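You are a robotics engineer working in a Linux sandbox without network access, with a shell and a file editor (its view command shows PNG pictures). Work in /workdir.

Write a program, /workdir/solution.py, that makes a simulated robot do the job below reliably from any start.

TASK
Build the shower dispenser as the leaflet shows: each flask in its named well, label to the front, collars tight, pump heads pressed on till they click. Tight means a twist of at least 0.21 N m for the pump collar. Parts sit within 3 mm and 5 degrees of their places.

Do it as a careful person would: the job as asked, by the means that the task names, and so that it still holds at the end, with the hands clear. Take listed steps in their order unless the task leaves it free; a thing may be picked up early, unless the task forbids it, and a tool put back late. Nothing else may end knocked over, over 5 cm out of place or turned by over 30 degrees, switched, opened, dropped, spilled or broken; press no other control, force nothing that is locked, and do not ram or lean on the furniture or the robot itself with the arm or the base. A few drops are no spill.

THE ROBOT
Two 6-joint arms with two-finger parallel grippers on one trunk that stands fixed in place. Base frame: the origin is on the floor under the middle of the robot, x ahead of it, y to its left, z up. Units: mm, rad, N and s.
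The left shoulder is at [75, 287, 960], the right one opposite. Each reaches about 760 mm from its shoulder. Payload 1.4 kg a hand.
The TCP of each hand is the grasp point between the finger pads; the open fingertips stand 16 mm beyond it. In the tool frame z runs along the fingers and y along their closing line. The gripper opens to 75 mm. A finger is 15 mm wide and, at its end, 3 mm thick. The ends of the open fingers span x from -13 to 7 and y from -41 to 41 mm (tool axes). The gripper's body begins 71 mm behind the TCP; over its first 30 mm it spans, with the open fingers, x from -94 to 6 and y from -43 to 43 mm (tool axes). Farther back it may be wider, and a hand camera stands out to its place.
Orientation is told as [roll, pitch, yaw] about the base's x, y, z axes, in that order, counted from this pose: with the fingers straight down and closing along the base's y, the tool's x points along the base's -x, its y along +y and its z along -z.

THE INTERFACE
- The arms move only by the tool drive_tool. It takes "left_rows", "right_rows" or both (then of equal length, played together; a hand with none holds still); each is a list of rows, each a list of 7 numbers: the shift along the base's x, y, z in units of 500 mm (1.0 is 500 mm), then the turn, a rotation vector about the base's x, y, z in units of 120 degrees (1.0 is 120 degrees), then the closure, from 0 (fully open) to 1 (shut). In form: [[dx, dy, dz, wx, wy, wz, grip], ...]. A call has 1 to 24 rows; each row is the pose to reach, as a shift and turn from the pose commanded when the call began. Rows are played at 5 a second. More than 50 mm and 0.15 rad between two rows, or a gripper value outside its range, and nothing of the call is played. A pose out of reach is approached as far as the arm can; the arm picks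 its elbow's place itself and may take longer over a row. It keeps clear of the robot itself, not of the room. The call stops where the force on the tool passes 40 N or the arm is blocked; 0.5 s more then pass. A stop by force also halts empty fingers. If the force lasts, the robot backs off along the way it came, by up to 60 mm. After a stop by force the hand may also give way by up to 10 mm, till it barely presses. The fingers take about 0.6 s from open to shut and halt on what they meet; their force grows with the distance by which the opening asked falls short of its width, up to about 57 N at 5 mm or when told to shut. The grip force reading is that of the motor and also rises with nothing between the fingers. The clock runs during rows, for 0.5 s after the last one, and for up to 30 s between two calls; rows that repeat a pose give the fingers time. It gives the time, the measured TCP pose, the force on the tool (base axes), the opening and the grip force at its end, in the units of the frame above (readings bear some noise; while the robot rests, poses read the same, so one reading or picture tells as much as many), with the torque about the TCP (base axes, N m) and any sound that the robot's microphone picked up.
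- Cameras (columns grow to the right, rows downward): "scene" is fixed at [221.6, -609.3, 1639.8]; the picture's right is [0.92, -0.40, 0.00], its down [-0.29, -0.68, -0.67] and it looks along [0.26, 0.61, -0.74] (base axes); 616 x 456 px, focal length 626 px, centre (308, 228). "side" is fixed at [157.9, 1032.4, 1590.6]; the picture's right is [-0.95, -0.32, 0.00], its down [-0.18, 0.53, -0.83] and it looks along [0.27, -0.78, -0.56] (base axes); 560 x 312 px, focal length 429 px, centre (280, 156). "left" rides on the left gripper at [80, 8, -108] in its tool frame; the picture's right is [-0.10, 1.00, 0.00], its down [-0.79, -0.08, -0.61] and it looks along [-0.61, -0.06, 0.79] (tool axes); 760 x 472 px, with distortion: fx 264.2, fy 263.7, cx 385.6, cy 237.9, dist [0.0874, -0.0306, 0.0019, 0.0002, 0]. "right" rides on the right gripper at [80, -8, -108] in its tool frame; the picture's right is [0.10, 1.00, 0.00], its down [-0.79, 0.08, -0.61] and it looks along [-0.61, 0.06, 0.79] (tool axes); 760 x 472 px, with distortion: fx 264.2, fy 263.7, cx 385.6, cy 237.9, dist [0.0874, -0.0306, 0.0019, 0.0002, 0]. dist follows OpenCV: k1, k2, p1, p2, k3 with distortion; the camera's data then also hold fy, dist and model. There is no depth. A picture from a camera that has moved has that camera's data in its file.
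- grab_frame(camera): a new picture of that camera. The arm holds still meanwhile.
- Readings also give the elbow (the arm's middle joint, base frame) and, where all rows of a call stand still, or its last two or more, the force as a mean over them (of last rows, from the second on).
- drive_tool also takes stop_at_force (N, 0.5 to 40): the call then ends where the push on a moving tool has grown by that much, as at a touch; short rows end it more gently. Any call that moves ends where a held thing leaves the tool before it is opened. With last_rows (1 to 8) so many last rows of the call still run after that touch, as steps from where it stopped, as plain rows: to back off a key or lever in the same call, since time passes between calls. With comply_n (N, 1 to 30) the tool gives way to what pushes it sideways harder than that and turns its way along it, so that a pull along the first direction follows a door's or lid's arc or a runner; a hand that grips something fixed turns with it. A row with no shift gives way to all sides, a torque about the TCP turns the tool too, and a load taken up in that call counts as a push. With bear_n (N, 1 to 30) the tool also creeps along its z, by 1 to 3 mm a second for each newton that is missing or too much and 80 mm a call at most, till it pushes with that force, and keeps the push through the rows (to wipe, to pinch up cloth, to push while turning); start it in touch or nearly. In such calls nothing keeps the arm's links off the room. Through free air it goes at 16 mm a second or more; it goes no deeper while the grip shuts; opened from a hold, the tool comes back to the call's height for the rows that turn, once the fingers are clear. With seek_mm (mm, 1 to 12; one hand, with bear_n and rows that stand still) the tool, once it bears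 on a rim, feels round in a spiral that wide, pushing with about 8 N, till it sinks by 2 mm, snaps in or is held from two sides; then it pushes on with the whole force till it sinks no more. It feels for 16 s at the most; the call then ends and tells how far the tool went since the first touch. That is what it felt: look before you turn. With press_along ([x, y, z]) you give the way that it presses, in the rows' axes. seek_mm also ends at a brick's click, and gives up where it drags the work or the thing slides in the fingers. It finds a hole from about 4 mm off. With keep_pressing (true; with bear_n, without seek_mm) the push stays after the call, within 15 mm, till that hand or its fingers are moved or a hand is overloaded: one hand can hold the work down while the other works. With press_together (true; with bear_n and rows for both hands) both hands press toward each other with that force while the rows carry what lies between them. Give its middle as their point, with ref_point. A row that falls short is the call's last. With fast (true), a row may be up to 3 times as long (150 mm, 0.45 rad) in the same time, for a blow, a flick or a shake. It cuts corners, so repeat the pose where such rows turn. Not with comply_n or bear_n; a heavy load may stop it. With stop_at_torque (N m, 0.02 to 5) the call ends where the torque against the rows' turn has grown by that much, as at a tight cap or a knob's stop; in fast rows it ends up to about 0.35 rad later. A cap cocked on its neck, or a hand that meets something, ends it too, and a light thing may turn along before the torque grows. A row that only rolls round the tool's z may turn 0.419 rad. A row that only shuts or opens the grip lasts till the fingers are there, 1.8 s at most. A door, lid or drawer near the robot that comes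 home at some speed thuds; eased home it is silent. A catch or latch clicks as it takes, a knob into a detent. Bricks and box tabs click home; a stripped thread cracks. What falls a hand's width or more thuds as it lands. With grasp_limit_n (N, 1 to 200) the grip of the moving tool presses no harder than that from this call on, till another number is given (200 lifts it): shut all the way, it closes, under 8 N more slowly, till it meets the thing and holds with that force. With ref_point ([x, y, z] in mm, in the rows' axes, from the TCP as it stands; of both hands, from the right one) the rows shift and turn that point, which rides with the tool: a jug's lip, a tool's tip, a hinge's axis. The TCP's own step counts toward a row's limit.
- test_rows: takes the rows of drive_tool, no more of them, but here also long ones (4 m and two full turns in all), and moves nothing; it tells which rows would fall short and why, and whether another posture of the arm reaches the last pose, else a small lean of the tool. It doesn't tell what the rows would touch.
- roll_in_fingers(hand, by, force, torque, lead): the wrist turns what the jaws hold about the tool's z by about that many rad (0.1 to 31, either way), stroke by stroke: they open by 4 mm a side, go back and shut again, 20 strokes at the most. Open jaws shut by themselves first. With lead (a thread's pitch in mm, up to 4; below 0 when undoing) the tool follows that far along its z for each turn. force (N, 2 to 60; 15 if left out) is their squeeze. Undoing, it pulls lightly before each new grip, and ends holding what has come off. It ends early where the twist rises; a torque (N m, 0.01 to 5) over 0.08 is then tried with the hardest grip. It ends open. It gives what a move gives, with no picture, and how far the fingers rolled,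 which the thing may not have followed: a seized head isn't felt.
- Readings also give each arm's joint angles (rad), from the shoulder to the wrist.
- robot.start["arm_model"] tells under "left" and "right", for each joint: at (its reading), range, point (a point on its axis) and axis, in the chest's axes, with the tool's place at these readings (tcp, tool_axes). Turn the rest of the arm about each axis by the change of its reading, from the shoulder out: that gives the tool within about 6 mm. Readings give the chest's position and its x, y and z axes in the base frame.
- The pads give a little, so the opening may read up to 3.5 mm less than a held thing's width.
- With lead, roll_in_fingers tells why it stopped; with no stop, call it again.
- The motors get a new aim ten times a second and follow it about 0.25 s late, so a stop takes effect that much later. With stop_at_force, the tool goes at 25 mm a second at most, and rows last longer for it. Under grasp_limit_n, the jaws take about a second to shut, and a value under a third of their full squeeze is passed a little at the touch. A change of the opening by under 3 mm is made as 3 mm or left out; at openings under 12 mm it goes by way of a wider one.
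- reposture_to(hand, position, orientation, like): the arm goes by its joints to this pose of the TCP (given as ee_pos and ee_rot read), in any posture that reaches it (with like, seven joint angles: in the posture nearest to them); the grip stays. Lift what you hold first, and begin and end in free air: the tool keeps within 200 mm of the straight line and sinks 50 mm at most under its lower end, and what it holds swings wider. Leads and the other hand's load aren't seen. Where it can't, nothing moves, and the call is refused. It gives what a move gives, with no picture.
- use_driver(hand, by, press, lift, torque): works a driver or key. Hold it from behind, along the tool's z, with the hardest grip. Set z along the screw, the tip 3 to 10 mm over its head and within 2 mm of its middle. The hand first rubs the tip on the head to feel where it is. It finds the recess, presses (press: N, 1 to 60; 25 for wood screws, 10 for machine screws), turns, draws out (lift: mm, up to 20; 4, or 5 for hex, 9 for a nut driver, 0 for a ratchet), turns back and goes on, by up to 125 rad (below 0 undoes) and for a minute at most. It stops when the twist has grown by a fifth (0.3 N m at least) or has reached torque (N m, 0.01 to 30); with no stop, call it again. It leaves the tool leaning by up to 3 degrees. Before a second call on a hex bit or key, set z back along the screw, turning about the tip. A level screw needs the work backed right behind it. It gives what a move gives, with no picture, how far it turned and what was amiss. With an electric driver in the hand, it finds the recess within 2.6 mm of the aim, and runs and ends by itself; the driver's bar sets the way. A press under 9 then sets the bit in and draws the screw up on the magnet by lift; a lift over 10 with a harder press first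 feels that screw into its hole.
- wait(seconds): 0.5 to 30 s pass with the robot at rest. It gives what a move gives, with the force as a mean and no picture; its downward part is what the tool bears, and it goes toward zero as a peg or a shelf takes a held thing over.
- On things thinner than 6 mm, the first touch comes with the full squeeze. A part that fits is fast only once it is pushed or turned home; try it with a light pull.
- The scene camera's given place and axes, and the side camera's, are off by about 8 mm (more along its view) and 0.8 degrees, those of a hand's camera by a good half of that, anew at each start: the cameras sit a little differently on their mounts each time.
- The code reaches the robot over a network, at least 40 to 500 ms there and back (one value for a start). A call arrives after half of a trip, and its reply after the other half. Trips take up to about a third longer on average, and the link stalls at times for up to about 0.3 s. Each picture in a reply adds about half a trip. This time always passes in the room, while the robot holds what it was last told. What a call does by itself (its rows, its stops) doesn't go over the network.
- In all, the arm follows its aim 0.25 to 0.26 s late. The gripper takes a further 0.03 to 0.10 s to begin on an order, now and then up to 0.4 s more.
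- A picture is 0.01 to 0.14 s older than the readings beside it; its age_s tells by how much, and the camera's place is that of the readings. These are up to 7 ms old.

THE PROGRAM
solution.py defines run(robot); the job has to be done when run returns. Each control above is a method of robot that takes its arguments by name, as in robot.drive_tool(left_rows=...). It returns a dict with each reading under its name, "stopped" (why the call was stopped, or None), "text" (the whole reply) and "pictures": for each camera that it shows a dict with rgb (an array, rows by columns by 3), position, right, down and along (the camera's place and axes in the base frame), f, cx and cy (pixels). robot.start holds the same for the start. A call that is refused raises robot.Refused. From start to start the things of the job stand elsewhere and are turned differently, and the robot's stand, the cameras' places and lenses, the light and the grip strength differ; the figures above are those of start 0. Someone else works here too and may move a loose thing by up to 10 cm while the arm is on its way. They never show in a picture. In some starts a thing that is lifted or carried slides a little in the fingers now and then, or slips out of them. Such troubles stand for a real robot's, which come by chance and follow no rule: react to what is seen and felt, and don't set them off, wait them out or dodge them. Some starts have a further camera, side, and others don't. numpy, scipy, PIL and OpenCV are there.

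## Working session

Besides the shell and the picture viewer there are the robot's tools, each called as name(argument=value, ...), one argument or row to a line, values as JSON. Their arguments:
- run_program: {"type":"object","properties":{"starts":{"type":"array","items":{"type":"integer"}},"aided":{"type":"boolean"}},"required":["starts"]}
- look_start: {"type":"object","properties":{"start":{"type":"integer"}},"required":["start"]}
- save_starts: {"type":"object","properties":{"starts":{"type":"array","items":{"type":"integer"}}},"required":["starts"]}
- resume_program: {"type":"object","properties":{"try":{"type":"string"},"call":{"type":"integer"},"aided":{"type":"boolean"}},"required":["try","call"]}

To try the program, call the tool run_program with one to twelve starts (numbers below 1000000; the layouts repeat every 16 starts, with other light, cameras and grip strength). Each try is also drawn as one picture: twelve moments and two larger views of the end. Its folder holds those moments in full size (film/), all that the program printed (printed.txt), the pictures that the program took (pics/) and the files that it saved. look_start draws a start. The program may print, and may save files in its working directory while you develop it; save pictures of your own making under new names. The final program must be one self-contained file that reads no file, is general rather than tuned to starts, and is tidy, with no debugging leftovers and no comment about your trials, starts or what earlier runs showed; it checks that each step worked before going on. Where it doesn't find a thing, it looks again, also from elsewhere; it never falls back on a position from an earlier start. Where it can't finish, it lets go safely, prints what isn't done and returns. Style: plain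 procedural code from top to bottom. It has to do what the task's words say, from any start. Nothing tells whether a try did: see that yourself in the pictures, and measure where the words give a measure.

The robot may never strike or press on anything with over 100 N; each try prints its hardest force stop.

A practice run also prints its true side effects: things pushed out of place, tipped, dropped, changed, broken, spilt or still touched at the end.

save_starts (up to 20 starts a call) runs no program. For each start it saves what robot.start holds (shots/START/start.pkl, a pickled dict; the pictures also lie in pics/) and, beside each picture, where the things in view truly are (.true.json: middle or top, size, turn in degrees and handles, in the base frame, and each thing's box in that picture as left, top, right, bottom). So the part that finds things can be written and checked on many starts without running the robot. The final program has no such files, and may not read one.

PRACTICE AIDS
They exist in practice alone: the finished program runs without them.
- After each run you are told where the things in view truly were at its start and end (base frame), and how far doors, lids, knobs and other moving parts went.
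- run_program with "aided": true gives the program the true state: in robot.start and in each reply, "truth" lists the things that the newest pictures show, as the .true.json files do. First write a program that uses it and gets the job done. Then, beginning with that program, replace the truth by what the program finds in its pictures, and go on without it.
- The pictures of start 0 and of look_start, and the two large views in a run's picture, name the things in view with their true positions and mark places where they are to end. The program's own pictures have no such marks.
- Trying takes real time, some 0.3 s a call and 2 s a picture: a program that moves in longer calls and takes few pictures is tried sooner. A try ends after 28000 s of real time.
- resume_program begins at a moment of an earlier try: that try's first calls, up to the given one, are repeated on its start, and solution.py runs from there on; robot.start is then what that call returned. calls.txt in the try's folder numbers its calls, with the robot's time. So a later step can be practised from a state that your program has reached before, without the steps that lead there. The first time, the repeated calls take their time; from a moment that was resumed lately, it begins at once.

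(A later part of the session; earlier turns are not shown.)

```bash
cd /workdir; ls; ls dev dev/src; wc -l dev/src/*
```

```text
__pycache__
dev
pics
runs
shots
solution.py
start0
v
dev:
base0.py
build.py
data.py
dr.py
e1.py
e2.py
ed.py
kin.py
kin0.py
lg
lib.py
mock.py
mont.py
seg
show.py
slips.py
src
src_old1
src_old2
src_old3
src_old4
src_old5
src_old6
st.py
t1.py
t10.py
t11.py
t12.py
t13.py
t14.py
t15.py
t16.py
t17.py
t18.py
t19.py
t2.py
t20.py
t21.py
t21b.py
t3.py
t4.py
t5.py
t6.py
t7.py
t8.py
t9.py
t_board.py
t_c.py
t_case.py
t_cramp.py
t_dim.py
t_g.py
t_hand.py
t_held.py
t_held2.py
t_lag.py
t_lean.py
t_lift.py
t_m.py
t_moved.py
t_mv.py
t_off.py
t_ph.py
t_ready.py
t_spout.py
t_tight.py
t_tow.py
t_turn.py
t_why.py
t_yaw.py
tm.py
tw.py
vis0.py
vis1.py
x1.py
x2.py
x3.py
x4.py
x5.py
x_drop.py

dev/src:
10_shapes.py
15_dev.py
20_arm.py
30_see.py
40_move.py
50_find.py
60_handle.py
70_screw.py
90_run.py
  211 dev/src/10_shapes.py
   58 dev/src/15_dev.py
  179 dev/src/20_arm.py
  317 dev/src/30_see.py
  261 dev/src/40_move.py
  252 dev/src/50_find.py
  399 dev/src/60_handle.py
  120 dev/src/70_screw.py
  124 dev/src/90_run.py
 1921 total
```

```bash
cd /workdir/dev; cat src/60_handle.py
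```

```text
# ---------------------------------------------------------------- picking up and setting in

# pads: the height at which the pads grip the part's axis, and where that lies along the tool's z and x;
# headings: from where the fingers may come; pinches, leans: further grips, to turn a fallen part over;
# approach: the last, straight way along the fingers; seat: the height at which the part comes to
# rest when it is set in; hover: how far above that it arrives; stages: the heights above the seat
# at which it is looked at, then lined up, then checked on its way down.
HANDLING = {
    "flask": {"hand": "left", "pads": (78, -2, 0), "headings": range(0, 360, 90), "approach": 70, "squeeze": 35,
              "pinches": [(78, 2, 0), (50, 2, 0), (25, 2, 0)], "leans": range(10, 360, 20),
              "seat": WELL_FLOOR, "hover": 66, "stages": (41, 37, 22, 0)},
    "stem": {"hand": "right", "pads": (111.5, 9, 0), "headings": range(0, 360, 15), "approach": 50, "squeeze": 25,
             "pinches": [(108, 13, 2.6), (82, 12, 2.6), (50, 14.5, 2.6)], "leans": range(10, 360, 20),
             "seat": WELL_FLOOR + FLASK_TOP - STEM_FLANGE, "hover": 112, "stages": (103, 100, 80, 30, 12, 0)},
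    "collar": {"hand": "right", "pads": (14.5, 8, 0), "headings": range(0, 360, 15), "approach": 50, "squeeze": 30,
               "pinches": [(11, 10.5, 2.6)], "leans": [way + lean for way in range(0, 360, 90) for lean in (25, 50, 55)],
               "seat": THREAD_START, "hover": 51, "stages": (28, 24, 15, 4)},
    "head": {"hand": "right", "pads": (22, 5, 0), "approach": 50, "squeeze": 200,
             "headings": [side + aside for side in (0, 180) for aside in (0, -15, 15, -30, 30, -52, 52, -72, 72)],
             "pinches": [(20.5, 14.2, 2.6), (8, 13, 2.6)], "leans": range(-160, 161, 10),
             "seat": 154.0, "hover": 19, "stages": (14, 10, 0)},
}
LIFT = 50.0
LEAST_CLEARANCE = 2.5
# How much wider than a part the jaws are to take it and to leave it: as a rule, and where it is cramped.
TO_TAKE, TO_LEAVE = np.array([18.0, 7.0]), np.array([12.0])
FREE_SPOTS = {"left": [(-60, 250), (-60, 195), (-60, 305), (10, 200), (10, 300)],
              "right": [(-85, -258), (-55, -265), (0, -260), (55, -260), (-50, -460)]}
# Where to try next, along and across the hand's heading, if a part does not go in.
NUDGES = [(0, 0), (-1.2, 0), (1.2, 0), (-0.5, 1.3), (-0.5, -1.3), (-2.5, 0), (0, 2.5), (0, -2.5)]


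def seat_of(name, kind):
    """The pose in which a part comes to rest in the named well; on a flask it shares half of the flask's turn."""
    flask = built(name, "flask")
    return at(WELL_X, WELL_Y[name], HANDLING[kind]["seat"], yaw_of(flask["pose"]) / 2 if flask else 0)


def grip_pose(kind, heading, lean, pads=None):
    """The tool's pose in the frame of the part that it grips."""
    height, beyond, aside = pads or HANDLING[kind]["pads"]
    return hand_pose((0, 0, height), heading, lean) @ at(-aside, 0, -beyond)


def contacts(kind, grip, margin=-1.0):
    """How far from the middle of the jaws each finger meets the part, if its outline is grown by a margin."""
    x, y, z = apply(inv(grip), EDGE_POINTS[kind]).T
    far = np.interp(-z, -FINGER_SECTIONS[:, 0], FINGER_SECTIONS[:, 1])
    y = y[(z < FINGER_SECTIONS[0, 0] + margin) & (x > far - margin) & (x < FINGER_NEAR_X + margin)]
    return y.max(initial=0), -y.min(initial=0)


def unevenness(kind, grip):
    """How unevenly the pads meet a part, also where it lies a little off; endless if the palm meets it."""
    x, _, z = apply(inv(grip), SKIN_BALLS[kind][:, :3]).T
    if ((z < -52) & (x < 15)).any():
        return np.inf
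    return np.ptp([contacts(kind, grip, margin) for margin in (1.2, -2)])


def grips_for(kind, all_pads, leans):
    """Sure grips, in rows of (width, grips). A part that is taken by one grip of a row can be left by any other."""
    rows = [[grip_pose(kind, heading, lean, pads) for heading in HANDLING[kind]["headings"]]
            for pads in all_pads for lean in leans]
    rows = rows if kind in ROUND else [[grip] for row in rows for grip in row]
    return [(sum(contacts(kind, row[0])), row) for row in rows if unevenness(kind, row[0]) < 1]


GRIPS = {kind: grips_for(kind, [way["pads"]], range(20, 71, 5)) for kind, way in HANDLING.items()}
TURNING_GRIPS = {kind: grips_for(kind, way["pinches"], way["leans"]) for kind, way in HANDLING.items()}


def jaws_at(hand, kind, T, widths, solids, lift=0.0):
    """The first of some openings with which a hand comes to T and lifts from there freely, and its clearance."""
    poses = [raised(T, lift)] + [T @ at(0, 0, -share * HANDLING[kind]["approach"]) for share in (0, 0.5, 1)]
    for width in widths:
        clear = min(clearance(hand_balls(hand, width), pose, solids) for pose in poses)
        if clear > LEAST_CLEARANCE:
            break
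    return width, clear


def ease(hand, kind, T, widths, solids, lift=LIFT):
    """How comfortably a hand, open by one of the widths, comes to T and lifts from there."""
    if T[2, 2] > -0.3 or abs(T[2, 1]) > 0.36:
        return -np.inf
    room = 99.0
    for pose in raised(T, lift), T, T @ at(0, 0, -HANDLING[kind]["approach"]):
        room = min(room, posture(hand, pose_to_read(hand, pose, 1))[2])
        if room < 5:
            return -np.inf
    width, clear = jaws_at(hand, kind, T, widths, solids, lift)
    strain = abs(askew(hand, T)) / 30 + (180 - tilt_of(T)) / 20 + 20 * abs(T[2, 1]) + widths[0] - width
    return min(room, 40) / 4 + min(clear, 12) - strain if clear > LEAST_CLEARANCE else -np.inf


def best_grips(hand, part, T, grips, spare=TO_TAKE, lift=LIFT):
    """For each row of grips on a part at pose T: the greatest ease, and the tool's pose that has it."""
    kind, solids = part["kind"], obstacles([part])
    table = np.array([[ease(hand, kind, T @ grip, width + spare, solids, lift) for grip in row]
                      for width, row in grips])
    return table.max(1), [T @ row[k] for (_, row), k in zip(grips, table.argmax(1))]


def seat_grips(hand, part, seat):
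    return best_grips(hand, part, seat, GRIPS[part["kind"]], TO_LEAVE, HANDLING[part["kind"]]["hover"])


def free_spots(hand, part):
    """The poses in which a hand could let go of a part."""
    kind, rests = part["kind"], list(RESTS[part["kind"]])
    if kind == "flask":
        rests += [(90, spin) for spin in (90, 180, 270)]
    if kind == "head" and tilt_of(pose_of(part)) > 120:
        # The hand can't lay it down all the way; it sinks onto its side from here.
        rests += [(101, 107.5), (101, -107.5)]
    spots = [at_rest(kind, place, attitude(yaw, tilt, spin)) for place in FREE_SPOTS[hand] for tilt, spin in rests
             for yaw in ([0] if kind in ROUND and tilt % 180 == 0 else range(0, 360, 30))]
    return [T for T in spots if has_room(kind, T, 12, [part])]


def plan_turn(hand, part, seat):
    """The first of the fewest moves after which a part can be gripped for its seat: (spot, take, leave) or None."""
    grips, spots = GRIPS[part["kind"]] + TURNING_GRIPS[part["kind"]], free_spots(hand, part)
    taking, takes = best_grips(hand, part, part["pose"], grips)
    if not spots or taking.max() == -np.inf:
        return None
    eases, tools = zip(*[best_grips(hand, part, spot, grips, TO_TAKE[:1]) for spot in spots])
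    holding = np.r_[seat_grips(hand, part, seat)[0], np.full(len(TURNING_GRIPS[part["kind"]]), -np.inf)]
    for _ in range(6):
        leaving = np.array(eases) + (eases + holding).max(1, keepdims=True)
        spot, row = np.unravel_index((taking + leaving).argmax(), leaving.shape)
        if taking[row] + leaving[spot, row] > -np.inf:
            log("TURN", hand, part["kind"], _ + 1, yaw_of(part["pose"]), tilt_of(part["pose"]), "to", spots[spot][:3, 3], yaw_of(spots[spot]), tilt_of(spots[spot]))  #DEV
            return spots[spot], takes[row], tools[spot][row]
        holding = leaving.max(0)
    return None


def draw_back(hand, kind):
    hang_free(hand)
    bear(hand, [tool_pose(hand) @ at(0, 0, -HANDLING[kind]["approach"])], step=12)


def take_hold(hand, part, tool):
    """Brings the tool to that pose at a part, following the part by sight, and grips it."""
    kind, grip = part["kind"], inv(part["pose"]) @ tool
    width, back = sum(contacts(kind, grip)), at(0, 0, -HANDLING[kind]["approach"])
    wide = jaws_at(hand, kind, tool, width + TO_TAKE, obstacles([part]))[0]
    shift, least = (0.5, 0.2) if kind == "stem" and tilt_of(part["pose"]) < 10 else (2.5, 0.25)

    def still_there():
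        view = look(hand)
        there = refit(part, [view], resting(part, shift, 3), least) or share_in_sight(part, view) < 0.55
        return there and max(apart(part["pose"] @ grip, tool)) < 10

    log("TAKE", part.get("name", kind), hand, round(yaw_of(tool)), round(180 - tilt_of(tool)))  #DEV
    travel(hand, tool @ back)
    set_jaws(hand, wide)
    if still_there():
        settle(hand, part["pose"] @ grip @ back, 5)
        settle(hand, part["pose"] @ grip @ at(0, 0, -8), 2.5)
        if still_there() or kind in ROUND:
            settle(hand, part["pose"] @ grip, 1.3)
            set_jaws(hand, 0, HANDLING[kind]["squeeze"])
            if -4 < opening(hand) - width < 2:
                return
            set_jaws(hand, max(wide, opening(hand) + 7))
        draw_back(hand, kind)
    if "well" not in part:
        forget(part)
    raise Trouble(f"the {kind} is not where it was seen")


def pick_up(hand, part, goal, take, leave):
    """Grips and lifts a part. A round part's frame is spun so that the tool is at leave when the part is at its goal."""
    spin = inv(part["pose"]) @ take @ inv(leave) @ goal
    take_hold(hand, part, take)
    S["held"][hand] = part
    set_pose(part, part["pose"] @ spin)
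    start = tool_pose(hand)
    for nudge in NUDGES[:4]:
        bear(hand, [at(*nudge, LIFT) @ start])
        if tool_pose(hand)[2, 3] > start[2, 3] + LIFT - 15:
            return
        bear(hand, [start])
    let_go(hand)
    raise Trouble(f"the {part['kind']} is stuck")


def check_held(hand, cameras):
    """Finds out how the held part sits in the fingers, which keep its axis midway between them. Gives the views."""
    part, views = S["held"][hand], [look(camera) for camera in cameras]
    axis, foot = part["pose"][:3, 2], part["pose"][:3, 3]
    part["pose"] = about(foot - axis * (axis @ foot), np.degrees(np.cross(axis, axis * [1, 0, 1]))) @ part["pose"]
    part["pose"][1, 3] = 0
    if not refit(part, views, in_fingers(part, 3), 0.42) and not refit(part, views, in_fingers(part, 10), 0.21):
        raise Trouble(f"the {part['kind']} can't be made out in the fingers")
    return views


def lower(hand, seat, heights):
    """Lowers the held part onto its seat in stages. Gives the height that is left where it comes to rest."""
    part = S["held"][hand]
    for height in heights:
        drive(hand, [raised(seat, height) @ inv(part["pose"])], 6)
        log("  stage", height, (turn([0, 0, -yaw_of(tool_pose(hand))]) @ (pose_of(part) - seat)[:3, 3]).round(1))  #DEV
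        if pose_of(part)[2, 3] > seat[2, 3] + height + 3.5:
            break
    if heights[-1] <= 0:
        bear(hand, [tool_pose(hand)], -2 * UP)
    return pose_of(part)[2, 3] - seat[2, 3]


def let_go(hand):
    part = S["held"][hand]
    bear(hand, [tool_pose(hand)])
    part["pose"], S["held"][hand] = pose_of(part), None
    set_jaws(hand, opening(hand) + 1 + TO_LEAVE[0])
    draw_back(hand, part["kind"])


def stand_down(hand, spot):
    """Puts the held part down. Unless it is seen to stand upright there, it has to be searched for again."""
    part = S["held"][hand]
    travel(hand, raised(spot, LIFT) @ inv(part["pose"]))
    refit(part, [look(hand)], in_fingers(part, 4))
    settle(hand, raised(spot, LIFT - 7) @ inv(part["pose"]), 1.5)
    lower(hand, spot, [8, -1])
    let_go(hand)
    part["pose"] = spot
    log("PUT", true_parts(part["kind"]))  #DEV
    stands = tilt_of(spot) < 10 and refit(part, [look(hand)], resting(part, 4, 5), 0.28)
    if not stands:
        forget(part)
    for swing in (0, -55, 55):
        if stands and not front_known(part):
            watch(hand, middle_of("flask", part["pose"]), swing, 30, 200)
            refit(part, [look(hand)], resting(part, 1.5, 2))


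def put_away(hand):
    """Puts the held part down in a free place, or a stem into the rack."""
    part = S["held"][hand]
    kind, solids, spots = part["kind"], obstacles(), free_spots(hand, part)
    if kind == "stem":
        holes = [S["rack"]["pose"] @ at(x, 0, RACK_FLOOR) for x in RACK_HOLES]
        spots += [T for T in holes if has_room(kind, T, 10, [S["rack"]])]
    if kind in ROUND:
        spots = [T @ at(0, 0, 0, spin) for T in spots for spin in range(0, 360, 15)]
    if not spots:
        raise Trouble(f"there is no room to put the {kind} down")
    widths = opening(hand) + TO_LEAVE
    stand_down(hand, max(spots, key=lambda T: ease(hand, kind, T @ inv(part["pose"]), widths, solids) - tilt_of(T)))


def turn_round(hand, part, seat):
    """Puts a part down again so that it comes nearer to a grip for its seat. Tells whether that could be done."""
    plan = plan_turn(hand, part, seat)
    if plan:
        pick_up(hand, part, *plan)
        stand_down(hand, plan[0])
    return bool(plan)


def clear_out(hand, part):
    """Takes a part out of a cramped place by whatever grip there is room for. Tells whether there is one."""
    kind, grips = part["kind"], []
    ways = itertools.product((0.25, 0.5, 0.8), (10, 14), range(0, 360, 8), range(-15, 71, 5))
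    for share, beyond, heading, lean in ways:
        point = apply(part["pose"], share * SHAPES[kind]["height"] * UP)
        grip = inv(part["pose"]) @ hand_pose(point, heading, lean) @ at(-2.6, 0, -beyond)
        sides = contacts(kind, grip)
        grip = grip @ at(0, (sides[0] - sides[1]) / 2)
        if sum(sides) < 60 and unevenness(kind, grip) < 4:
            grips.append((sum(sides), [grip]))
    eases, tools = best_grips(hand, part, part["pose"], grips)
    if eases.max() == -np.inf:
        return False
    flaws = [8 * unevenness(kind, grip) + abs(width - SHAPES[kind]["width"]) / 2 for width, (grip,) in grips]
    tool = tools[np.argmax(eases - flaws)]
    log("TURN", hand, kind, "c", (eases > -np.inf).sum(), sum(contacts(kind, inv(part["pose"]) @ tool)), unevenness(kind, inv(part["pose"]) @ tool))  #DEV
    pick_up(hand, part, part["pose"], tool, tool)
    put_away(hand)
    return True


def candidates(name, kind):
    """The loose parts that may go into a well; if one sits askew there already, that one alone."""
    parts = [part for part in loose(kind) if part.get("name", name) == name]
    return [part for part in parts if apart(part["pose"], seat_of(name, kind))[0] < 20] or parts


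def fetch(kind):
    """Picks up a loose part in a grip by which it can be set in, and notes the well that it is bound for."""
    own = HANDLING[kind]["hand"]
    names = [name for name in sorted(WELL_Y, key=lambda name: HANDS[own] * WELL_Y[name]) if not built(name, kind)]
    S["bound for"] = None
    for _ in range(9):
        while missing(kind):
            find_again(kind)
        pairs = [(name, candidates(name, kind)) for name in (names if kind == "flask" else names[:1])]
        for hand, (name, parts) in itertools.product((own, OTHER[own]), pairs):
            seat, options = seat_of(name, kind), []
            for part in filter(front_known, parts):
                taking, takes = best_grips(hand, part, part["pose"], GRIPS[kind])
                leaving, leaves = seat_grips(hand, part, seat)
                options += zip(taking + leaving, [part] * len(takes), takes, leaves)
            score, part, take, leave = max(options, key=lambda option: option[0], default=[-np.inf] * 4)
            log("grip", hand, name, kind, score)  #DEV
            if score > -np.inf:
                S["bound for"] = name
                pick_up(hand, part, seat, take, leave)
                return
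        tries = [(hand, part, name) for hand in (own, OTHER[own]) for name, parts in pairs for part in parts]
        if not (any(turn_round(hand, part, seat_of(name, kind)) for hand, part, name in tries)
                or any(clear_out(hand, part) for hand, part, _ in tries)):
            break
    raise Trouble(f"no {kind} can be gripped so that it goes in")


def stand_by(hand, kind, seat, tool):
    """Has the other hand watch a seat from the side, clear of the tool that is to work there."""
    hover = HANDLING[kind]["hover"]
    watch(OTHER[hand], seat[:3, 3] + UP * (hover + (-10 if kind == "collar" else 7)), yaw_of(tool) + 80 * HANDS[hand],
          25, 220, [tool, raised(tool, hover), tool @ at(0, 0, -HANDLING[kind]["approach"])])


def seen_aside(name, views):
    """How far from the middle of a well the neck of its flask, and what is on that, appears in the views."""
    parts = [part for part in S["parts"] if part.get("well") == name]
    poses = [at(WELL_X, WELL_Y[name], part["pose"][2, 3], yaw_of(part["pose"])) for part in parts]

    def neck_marks(T, view):
        marks = np.vstack([moved_marks(P, seen_marks(part["kind"], T @ P, view, [part]))
                           for part, P in zip(parts, poses)])
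        return marks[marks[:, 2] > 100]

    ways, shifts = [0.15 * np.eye(3)], [np.zeros(3)]
    for view in views if parts else []:
        x, _, match = fit(neck_marks, np.eye(4), [view], np.diag([1.7, 1.7, 1.7, 0.01, 0.01, 0.01]) ** 2)
        if match > 0.2:
            ways.append(unit(np.cross(UP, poses[0][:3, 3] - view["pose"][:3, 3])))
            shifts.append(ways[-1] @ x[:3])
        log("  neck", view.get("n"), x[:3].round(1), match)  #DEV
    return np.linalg.lstsq(np.vstack(ways), np.hstack(shifts), rcond=None)[0]


def set_in(hand, name):
    """Carries the held part over its well, lines it up by sight from two sides and lowers it. Gives its seat."""
    part, cameras = S["held"][hand], [hand, OTHER[hand]]
    kind, hover, stages = part["kind"], HANDLING[part["kind"]]["hover"], HANDLING[part["kind"]]["stages"]
    seat = seat_of(name, kind)

    def tool_at(height):
        return raised(seat, height) @ inv(part["pose"])

    stand_by(hand, kind, seat, tool_at(0))
    for _ in range(3):
        travel(hand, tool_at(hover))
        views = check_held(hand, cameras)
        if max(apart(tool_pose(hand), tool_at(hover))) < 7:
            break
    if kind == "head":
        refit(built(name, "flask"), views, [1, 1, 0.3, 0.2, 0.2, 1.5])
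    heading = turn([0, 0, yaw_of(tool_at(0))])
    for nudge in NUDGES:
        settle(hand, tool_at(stages[0]), 2)
        seat = at(*seen_aside(name, check_held(hand, cameras)) + heading[:, :2] @ nudge) @ seat_of(name, kind)
        settle(hand, tool_at(stages[1]), 1.0)
        left = lower(hand, seat, stages[2:])
        if left > stages[-1] + 2.5 or kind == "head":
            check_held(hand, cameras)
            left = pose_of(part)[2, 3] - seat[2, 3]
        log("LEFT", left, seat[:2, 3], [t for t in true_parts(kind) if abs(t[0][1] - seat[1, 3]) < 40])  #DEV
        # A collar may rest on the stem's step; it drops over that as soon as it is free.
        if left < stages[-1] + 3.8:
            return seat
        bear(hand, [raised(tool_pose(hand), 5)])
    drive(hand, [tool_at(hover)], 8)
    raise Trouble(f"the {kind} does not go in")


def sits_at(hand, part, seat):
    """Looks with both hands whether a part that has been let go sits in its place."""
    kind = part["kind"]
    part["pose"] = raised(seat, min(part["pose"][2, 3] - seat[2, 3], 2))
    yaw = 0.1 if kind in ROUND else 2
    if not refit(part, [look("left"), look("right")], [1, 1, 4, 1, 1, yaw]):
        point = middle_of(kind, seat)
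        watch(hand, point, bearing_to(hand, point), 25, 180)
        if not refit(part, [look("left"), look("right")], [3, 3, 6, 7, 7, 3 * yaw], 0.24):
            return False
    deviation = inv(seat) @ part["pose"]
    log("SITS", kind, to_six(deviation), [t for t in true_parts(kind) if abs(t[0][1] - seat[1, 3]) < 40])  #DEV
    return (norm(middle_of(kind, deviation)[:2]) < 5 and deviation[2, 3] < (8 if kind == "collar" else 3.5)
            and tilt_of(deviation) < 6 and (kind in ROUND or abs(yaw_of(deviation)) < 5 and front_known(part)))
```

```bash
cd /workdir/dev; cat src/50_find.py src/90_run.py
```

```text
# ---------------------------------------------------------------- finding the parts

SUPPLY = {"left": {"kinds": ("flask",), "middle": (-20, 250, 60)},
          "right": {"kinds": ("stem", "head", "collar"), "middle": (-10, -275, 20)}}
# The ways in which a part can rest on a level, as (tilt, spin about its own axis), each with the
# yaws at which it looks different.
UPRIGHT = (0, 0)
RESTS = {"flask": {UPRIGHT: range(0, 90, 15), (90, 0): range(0, 360, 15)},
         "stem": {(84.4, 0): range(0, 360, 12), (105.7, 0): range(0, 360, 12)},
         "collar": {UPRIGHT: [0], (180, 0): [0], (90, 0): range(0, 360, 30)},
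         "head": dict.fromkeys([UPRIGHT, (180, 0), (74, 107.5), (74, -107.5), (31, 180)], range(0, 360, 30))}
# A long part may also lean on something.
LEANING = {(tilt, 0): range(0, 360, 15) for tilt in (35, 50, 65, 120, 135, 150)}
LONG = ("flask", "stem")
# Logarithms of red and of blue over green.
TINTS = {"shampoo": (0.35, -1.3), "conditioner": (0.05, -0.1), "shower gel": (-0.55, -0.3)}
NAME_HEIGHT = 60.5
CELL = 49.4  # the board is searched in squares that roughly follow the holder's and the rack's edges
ROUND = ("stem", "collar")


def of_kind(kind):
    return [part for part in S["parts"] if part["kind"] == kind]


def missing(kind):
    return len(WELL_Y) - len(of_kind(kind))


def loose(kind):
    return [part for part in parts_but(S["held"].values()) if part["kind"] == kind and "well" not in part]


def built(name, kind):
    """The part of that kind that has been set into the named well, or None."""
    return next((part for part in of_kind(kind) if part.get("well") == name), None)


def middle_of(kind, T):
    return apply(T, UP * SHAPES[kind]["height"] / 2)


def ground_at(x, y):
    """The height of the rack, the holder, the board or the table at a place."""
    for part in S["rack"], S["holder"]:
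        if (placed(SHAPES[part["kind"]]["pieces"], part["pose"])[0] @ [x, y, 20, 1] < 0).all():
            return HOLDER_TOP
    return 0.0 if (np.abs([x, y]) < BOARD_HALF).all() else TABLE_Z


def attitude(yaw, tilt, spin):
    return turn([0, 0, yaw]) @ turn([0, tilt, 0]) @ turn([0, 0, spin])


def at_rest(kind, place, R):
    """The pose of a part that rests in attitude R with its middle over a place."""
    T = frame(R, np.r_[place[:2] - middle_of(kind, frame(R, 0))[:2], 0])
    points = apply(T, np.vstack([one["points"] for one in SHAPES[kind]["pieces"]]))
    lowest = points[points[:, 2].argmin()]
    leans = kind in LONG and 0.35 < abs(R[2, 2]) < 0.9
    return raised(T, ground_at(*(lowest if leans else place)[:2]) - lowest[2])


def spread_about(P, sizes):
    """The spread of a part at pose P that shifts along and turns about the axes in which P is given."""
    return np.array([to_six(inv(P) @ from_six(0.01 * motion) @ P) * 100 for motion in np.diag(sizes)])


def on_its_side(T):
    return abs(T[2, 2]) < 0.9


def resting(part, shift, yaw, tip=0.1):
    """The spread of a part that rests on a known level. On its side, it may be propped up by tip degrees."""
    kind, T = part["kind"], part["pose"]
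    if not on_its_side(T):
        tip, yaw = 0.1, 0.1 if kind in ROUND else yaw
    return spread_about(at(*-middle_of(kind, T)) @ T, [shift, shift, tip / 2, tip, tip, yaw])


def in_fingers(part, slide):
    """The spread of a held part, which may slide and swing between the pads."""
    return np.vstack([spread_about(part["pose"], [slide, 0.05, slide, 0.2, 1.5 * slide, 0.2]),
                      [0, 0, 0, 0, 0, 1.5 if part["kind"] == "head" else 0]])


def survey(hand, point):
    """Views of a place from the fixed cameras and, with a hand's camera, from three sides."""
    point, views = np.array(point, float), [look(camera) for camera in S["mounts"] if camera not in HANDS]
    for swing in (45, 0, -50):
        watch(hand, point, bearing_to(hand, point) + swing * HANDS[hand], 45, 315)
        views.append(look(hand))
    return [view for view in views if view["located"]]


def face_rows(view, flask, face, heights):
    """The mean colours of level strips on a flask's face, and the pixels per mm there; 0 if it is hidden."""
    T = pose_of(flask) @ at(0, 0, 0, 90 * face)
    points = apply(T, [[(-24.6, y, z) for y in range(-12, 13)] for z in heights])
    pixels = project(view, points)
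    facing = unit(view["pose"][:3, 3] - points.mean((0, 1))) @ T[:3, :3] @ FRONT
    if facing < 0.2 or not in_sight(view, points[::3, ::6].reshape(-1, 3), [flask]).all():
        return None, 0.0
    along, upward = unit(pixels[0, -1] - pixels[0, 0]), pixels[-1, 12] - pixels[0, 12]
    return sample(view, pixels).mean(1), abs(along[0] * upward[1] - along[1] * upward[0]) / np.ptp(heights)


def read_label(flask, views):
    """Weighs up which face bears the line with the name, and makes that the flask's front."""
    for view, face in itertools.product(views, range(4)):
        colours, scale = face_rows(view, flask, face, NAME_HEIGHT + np.arange(-7.5, 7.6, 0.5))
        if scale > 0.25:
            light = np.log(ndimage.gaussian_filter1d(colours.sum(1), 1.5) + 10)
            ink = (np.minimum(light[:-22], light[22:]) - light[11:-11]).max()
            expected = 0.16 * min(scale, 0.8) ** 2
            flask["ink"][face] += min(scale, 1.2) ** 3 * np.clip(ink / expected - 0.5, -0.5, 1.0)
            log("  ink", flask.get("name"), view["camera"], view.get("n"), face, scale, round(float(ink), 3), round(float(expected), 3))  #DEV
    front = flask["ink"].argmax()
    flask["ink"], flask["pose"] = np.roll(flask["ink"], -front), flask["pose"] @ at(0, 0, 0, 90 * front)


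def front_known(part):
    return part["kind"] != "flask" or part["ink"][0] > 0.08


def name_by_colour(flask, views):
    """The name, among those not given yet, that suits the colour of a flask's body; None if that is hidden."""
    rows = [face_rows(view, flask, face, np.arange(z, z + 7)) for view in views for face in range(4) for z in (15, 32)]
    colours = [colours for colours, scale in rows if scale]
    if not colours:
        return None
    red, green, blue = np.log(np.vstack(colours) + 5).T
    tint = np.median([red - green, blue - green], axis=1)
    log("  tint", tint)  #DEV
    names = [name for name in TINTS if all(other.get("name") != name for other in of_kind("flask"))]
    return min(names, key=lambda name: norm((tint - TINTS[name]) * [1, 0.6]))


def refit(part, views, spread, least=0.3):
    """Corrects a part's pose from the views. Tells whether it is there."""
    T, match = fit_part(part["kind"], pose_of(part), views, spread, [part])
    if match >= least:
        set_pose(part, T)
        if part["kind"] == "flask":
            read_label(part, views)
    return match >= least


def share_in_sight(part, view):
    return in_sight(view, apply(part["pose"], shape_marks(part["kind"], part["pose"], view)[:, :3])).mean()


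def has_room(kind, T, least, ignore=()):
    return gap(moved_balls(T, SKIN_BALLS[kind]), obstacles(ignore)) > least


def search(kind, views, centre, rests):
    """Likely poses, round a place, of parts that aren't known yet; the best come first."""
    cells = np.round(np.divide(centre[:2], CELL)) + list(itertools.product(range(-3, 4), repeat=2))
    poses = [at_rest(kind, CELL * cell + [RACK_PLACE[0], 0], attitude(yaw, *rest))
             for cell in cells for rest, yaws in rests.items() for yaw in yaws]
    if rests is LEANING:
        poses = [T for T in poses if not has_room(kind, T, 24)]
    tried, fits = [], []
    for _, T in scan(kind, views, poses, 27, 3, 4):
        fresh = all(apart(T, other)[0] > 10 or T[:3, 2] @ other[:3, 2] < 0.5 for other in tried)
        if len(tried) < 14 and fresh and has_room(kind, T, -5):
            tried.append(T)
            guess = {"kind": kind, "pose": at_rest(kind, middle_of(kind, T), T[:3, :3])}
            DEV["quiet"] = True  #DEV
            fits.append(fit_part(kind, guess["pose"], views, resting(guess, 4, 15, 5)))
            DEV["quiet"] = False  #DEV
    fits.sort(key=lambda result: -result[1])
    log("search", kind, [(*middle_of(kind, T).round().tolist(), round(float(yaw_of(T))), round(float(tilt_of(T))), round(float(m), 2)) for T, m in fits[:6]])  #DEV
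    return [T for T, match in fits if match > 0.25]


def find_spout(head, views):
    """Tries every way in which a head's spout may point, and keeps the one that fits best."""
    up = head["pose"][2, :3]
    spins = (0, 2 * np.degrees(np.arctan2(up[1], up[0]))) if on_its_side(head["pose"]) else range(0, 360, 30)
    poses = [head["pose"] @ at(0, 0, 0, spin) for spin in spins]
    DEV["quiet"] = True  #DEV
    fits = [fit_part("head", T, views, resting({**head, "pose": T}, 0.7, 10)) for T in poses]
    DEV["quiet"] = False  #DEV
    log("spout", [(round(float(yaw_of(T))), round(float(m), 2)) for T, m in sorted(fits, key=lambda result: -result[1])[:5]])  #DEV
    head["pose"] = max(fits, key=lambda result: result[1])[0]


def add_parts(kind, views, centre, rests):
    """Takes note of the parts of a kind that the views show round a place and that aren't known yet."""
    for T in search(kind, views, centre, rests) if missing(kind) else []:
        part = {"kind": kind, "pose": T, "ink": np.zeros(4)}
        if not missing(kind) or not has_room(kind, T, -3):
            continue
        if kind == "head":
            find_spout(part, views)
        if kind == "flask":
            part["name"] = name_by_colour(part, views)
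        # The board's edge looks like half of a long part that lies along it.
        least = 0.45 if kind in LONG and abs(T[1, 2]) > 0.95 else 0.37
        if part.get("name", kind) and refit(part, views, resting(part, 1, 2, 2), least):
            S["parts"].append(part)


def forget(part):
    S["last seen"][part["kind"]] = middle_of(part["kind"], pose_of(part))[:2]
    S["parts"] = parts_but([part])


def search_rack(views):
    refit(S["rack"], views, [2, 0.1, 0.1, 0.1, 0.1, 0.1])
    for x in RACK_HOLES:
        stem = {"kind": "stem", "pose": S["rack"]["pose"] @ at(x, 0, RACK_FLOOR)}
        if missing("stem") and has_room("stem", stem["pose"], 0, [S["rack"]]):
            if refit(stem, views, resting(stem, 1, 0)):
                S["parts"].append(stem)


def take_stock(hand):
    """Finds afresh the parts that are on a hand's side. A flask that still stands there keeps what is known of it."""
    kinds, middle = SUPPLY[hand]["kinds"], SUPPLY[hand]["middle"]
    views = survey(hand, middle)
    for part in [part for kind in kinds for part in loose(kind) if norm(part["pose"][:3, 3] - middle) < 160]:
        if part["kind"] != "flask" or on_its_side(part["pose"]) or not refit(part, views, resting(part, 1.5, 2), 0.33):
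            S["parts"] = parts_but([part])
    for kind in kinds:
        if kind == "stem":
            search_rack(views)
        else:
            rests = {UPRIGHT: RESTS[kind][UPRIGHT]} if hand in S["unseen sides"] else RESTS[kind]
            add_parts(kind, views, middle, rests)
    S["unseen sides"] = [side for side in S["unseen sides"] if side != hand]
    log("STOCK", [(p.get("name", p["kind"]), *p["pose"][:2, 3].round().tolist(), round(yaw_of(p["pose"])), *(p["ink"].round(2).tolist() if p["kind"] == "flask" else [])) for kind in kinds for p in loose(kind)])  #DEV


def find_again(kind):
    """Searches for a part that has gone missing: round the place where it was last seen, then all along the board."""
    count, last = missing(kind), S["last seen"].get(kind, np.zeros(2))
    places = [last] + [np.array([-40, y]) for y in (-380, -130, 130, 380)]
    for place in sorted(places, key=lambda place: norm(place - last)):
        point = np.r_[place, 20.0]
        hand = min(HANDS, key=lambda hand: norm(point - foot_of(hand)))
        views = survey(hand, point)
        add_parts(kind, views, point, RESTS[kind])
        if kind in LONG:
            add_parts(kind, views, point, LEANING)
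        if missing(kind) < count:
            return
    raise Trouble(f"a {kind} is nowhere to be seen")


# ---------------------------------------------------------------- the job

def get_ready(robot):
    """Finds the board and calibrates the cameras."""
    holder, rack = {"kind": "holder", "pose": np.eye(4)}, {"kind": "rack", "pose": at(*RACK_PLACE)}
    S.clear()
    S.update({"robot": robot, "reading": robot.start, "holder": holder, "rack": rack, "parts": [holder, rack],
              "held": dict.fromkeys(HANDS), "closure": dict.fromkeys(HANDS, 0.0), "heard": "", "last seen": {},
              "berth": 0, "bound for": None, "unseen sides": list(HANDS), "random": np.random.default_rng(0)})
    S["aim"] = {hand: read_pose(hand) for hand in HANDS}
    start_calibration()
    pictures = robot.start["pictures"]
    cameras = [camera for camera in ("scene", "side", "left", "right") if camera in pictures]
    for _ in range(2):
        views = [new_view(camera, pictures[camera]) for camera in cameras]
        for view in views[-2:]:
            find_fingers(view)
        if any(find_board(view) for view in views):
            for view in views:
                if not view.get("located"):
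                    locate(view)
            S["parts"].append({"kind": "trunk", "pose": inv(board_pose(S["errors"]))})
            return
        for hand in HANDS:
            park(hand)
        pictures = {camera: robot.grab_frame(camera=camera)["pictures"][camera] for camera in cameras}
    raise Trouble("the kit board is nowhere to be seen")


def fit_one(kind):
    """Sets one more part of a kind into the dispenser."""
    if not any(S["held"].values()):
        fetch(kind)
    hand = "left" if S["held"]["left"] else "right"
    part, name = S["held"][hand], S["bound for"]
    seat = set_in(hand, name)
    clicked = kind == "head" and press_down(hand, raised(seat, HEAD_HOME - seat[2, 3]) @ inv(part["pose"]))
    if kind == "head" and not clicked:
        check_held(hand, [hand, OTHER[hand]])
        if pose_of(part)[2, 3] > seat[2, 3] + 1:
            raise Trouble("the head does not go onto the stem")
    let_go(hand)
    sits = sits_at(hand, part, seat_of(name, kind))
    if not sits and not clicked:
        raise Trouble(f"the {name} {kind} does not sit right")
    part.update(well=name, fast=clicked and sits)


def steps_left():
    """What is still to do, in the leaflet's order: (words, function, argument)."""
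    steps = [(f"find the parts on the {hand}", take_stock, hand) for hand in S["unseen sides"]]
    for kind in HANDLING:
        steps += [(f"fit the {name} {kind}", fit_one, kind) for name in WELL_Y if not built(name, kind)]
        unfixed = [name for name in WELL_Y if not (built(name, kind) or {}).get("fast")]
        if kind == "collar":
            steps += [(f"tighten the {name} collar", screw_down, name) for name in unfixed]
        if kind == "head":
            steps += [(f"press the {name} head home", press_home, name) for name in unfixed]
    return steps


def free_hands(keep):
    """Opens the jaws that hold nothing of their own, and puts a held part down unless it is to be kept."""
    S["reading"] = S["robot"].wait(seconds=1)
    for hand in filter(has_lost, HANDS):
        log("LOST", S["held"][hand]["kind"], true_parts(S["held"][hand]["kind"]))  #DEV
        forget(S["held"][hand])
        S["held"][hand] = None
    for hand in HANDS:
        if S["held"][hand] and not keep:
            put_away(hand)
        elif not S["held"][hand] and S["closure"][hand] == 1:
            bear(hand, [tool_pose(hand)], step=12)
            set_jaws(hand, opening(hand) + 15)
            hang_free(hand)


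def recover(failures):
    """After a step has failed: frees the hands and finds out whether the loose parts are still in their places."""
    free_hands(keep=S["bound for"] and failures % 2)
    if not any(S["held"].values()):
        take_stock("right" if all(built(name, "flask") for name in WELL_Y) else "left")


def build():
    failures = 0
    while steps_left():
        checkpoint(steps_left()[0][0])  #DEV
        try:
            if failures:
                recover(failures)
            _, step, argument = steps_left()[0]
            step(argument)
            failures = 0
        except Trouble as trouble:
            log("TROUBLE", trouble)  #DEV
            failures += 1
            if failures == 6:
                raise


def finish():
    """Lets go of everything and takes the hands away."""
    for step, argument in (free_hands, False), (park, "left"), (park, "right"):
        try:
            step(argument)
        except Trouble as trouble:
            print(f"While clearing up, {trouble}.")


def run(robot):
    robot = Spy(robot)  #DEV
    try:
        get_ready(robot)
        build()
        print("The dispenser is built.")
    except Trouble as trouble:
        print(f"Stopped, as {trouble}. Not done: " + "; ".join(words for words, _, _ in steps_left()) + ".")
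    finally:  #DEV
        robot.save()  #DEV
    finish()
    checkpoint("end")  #DEV
```

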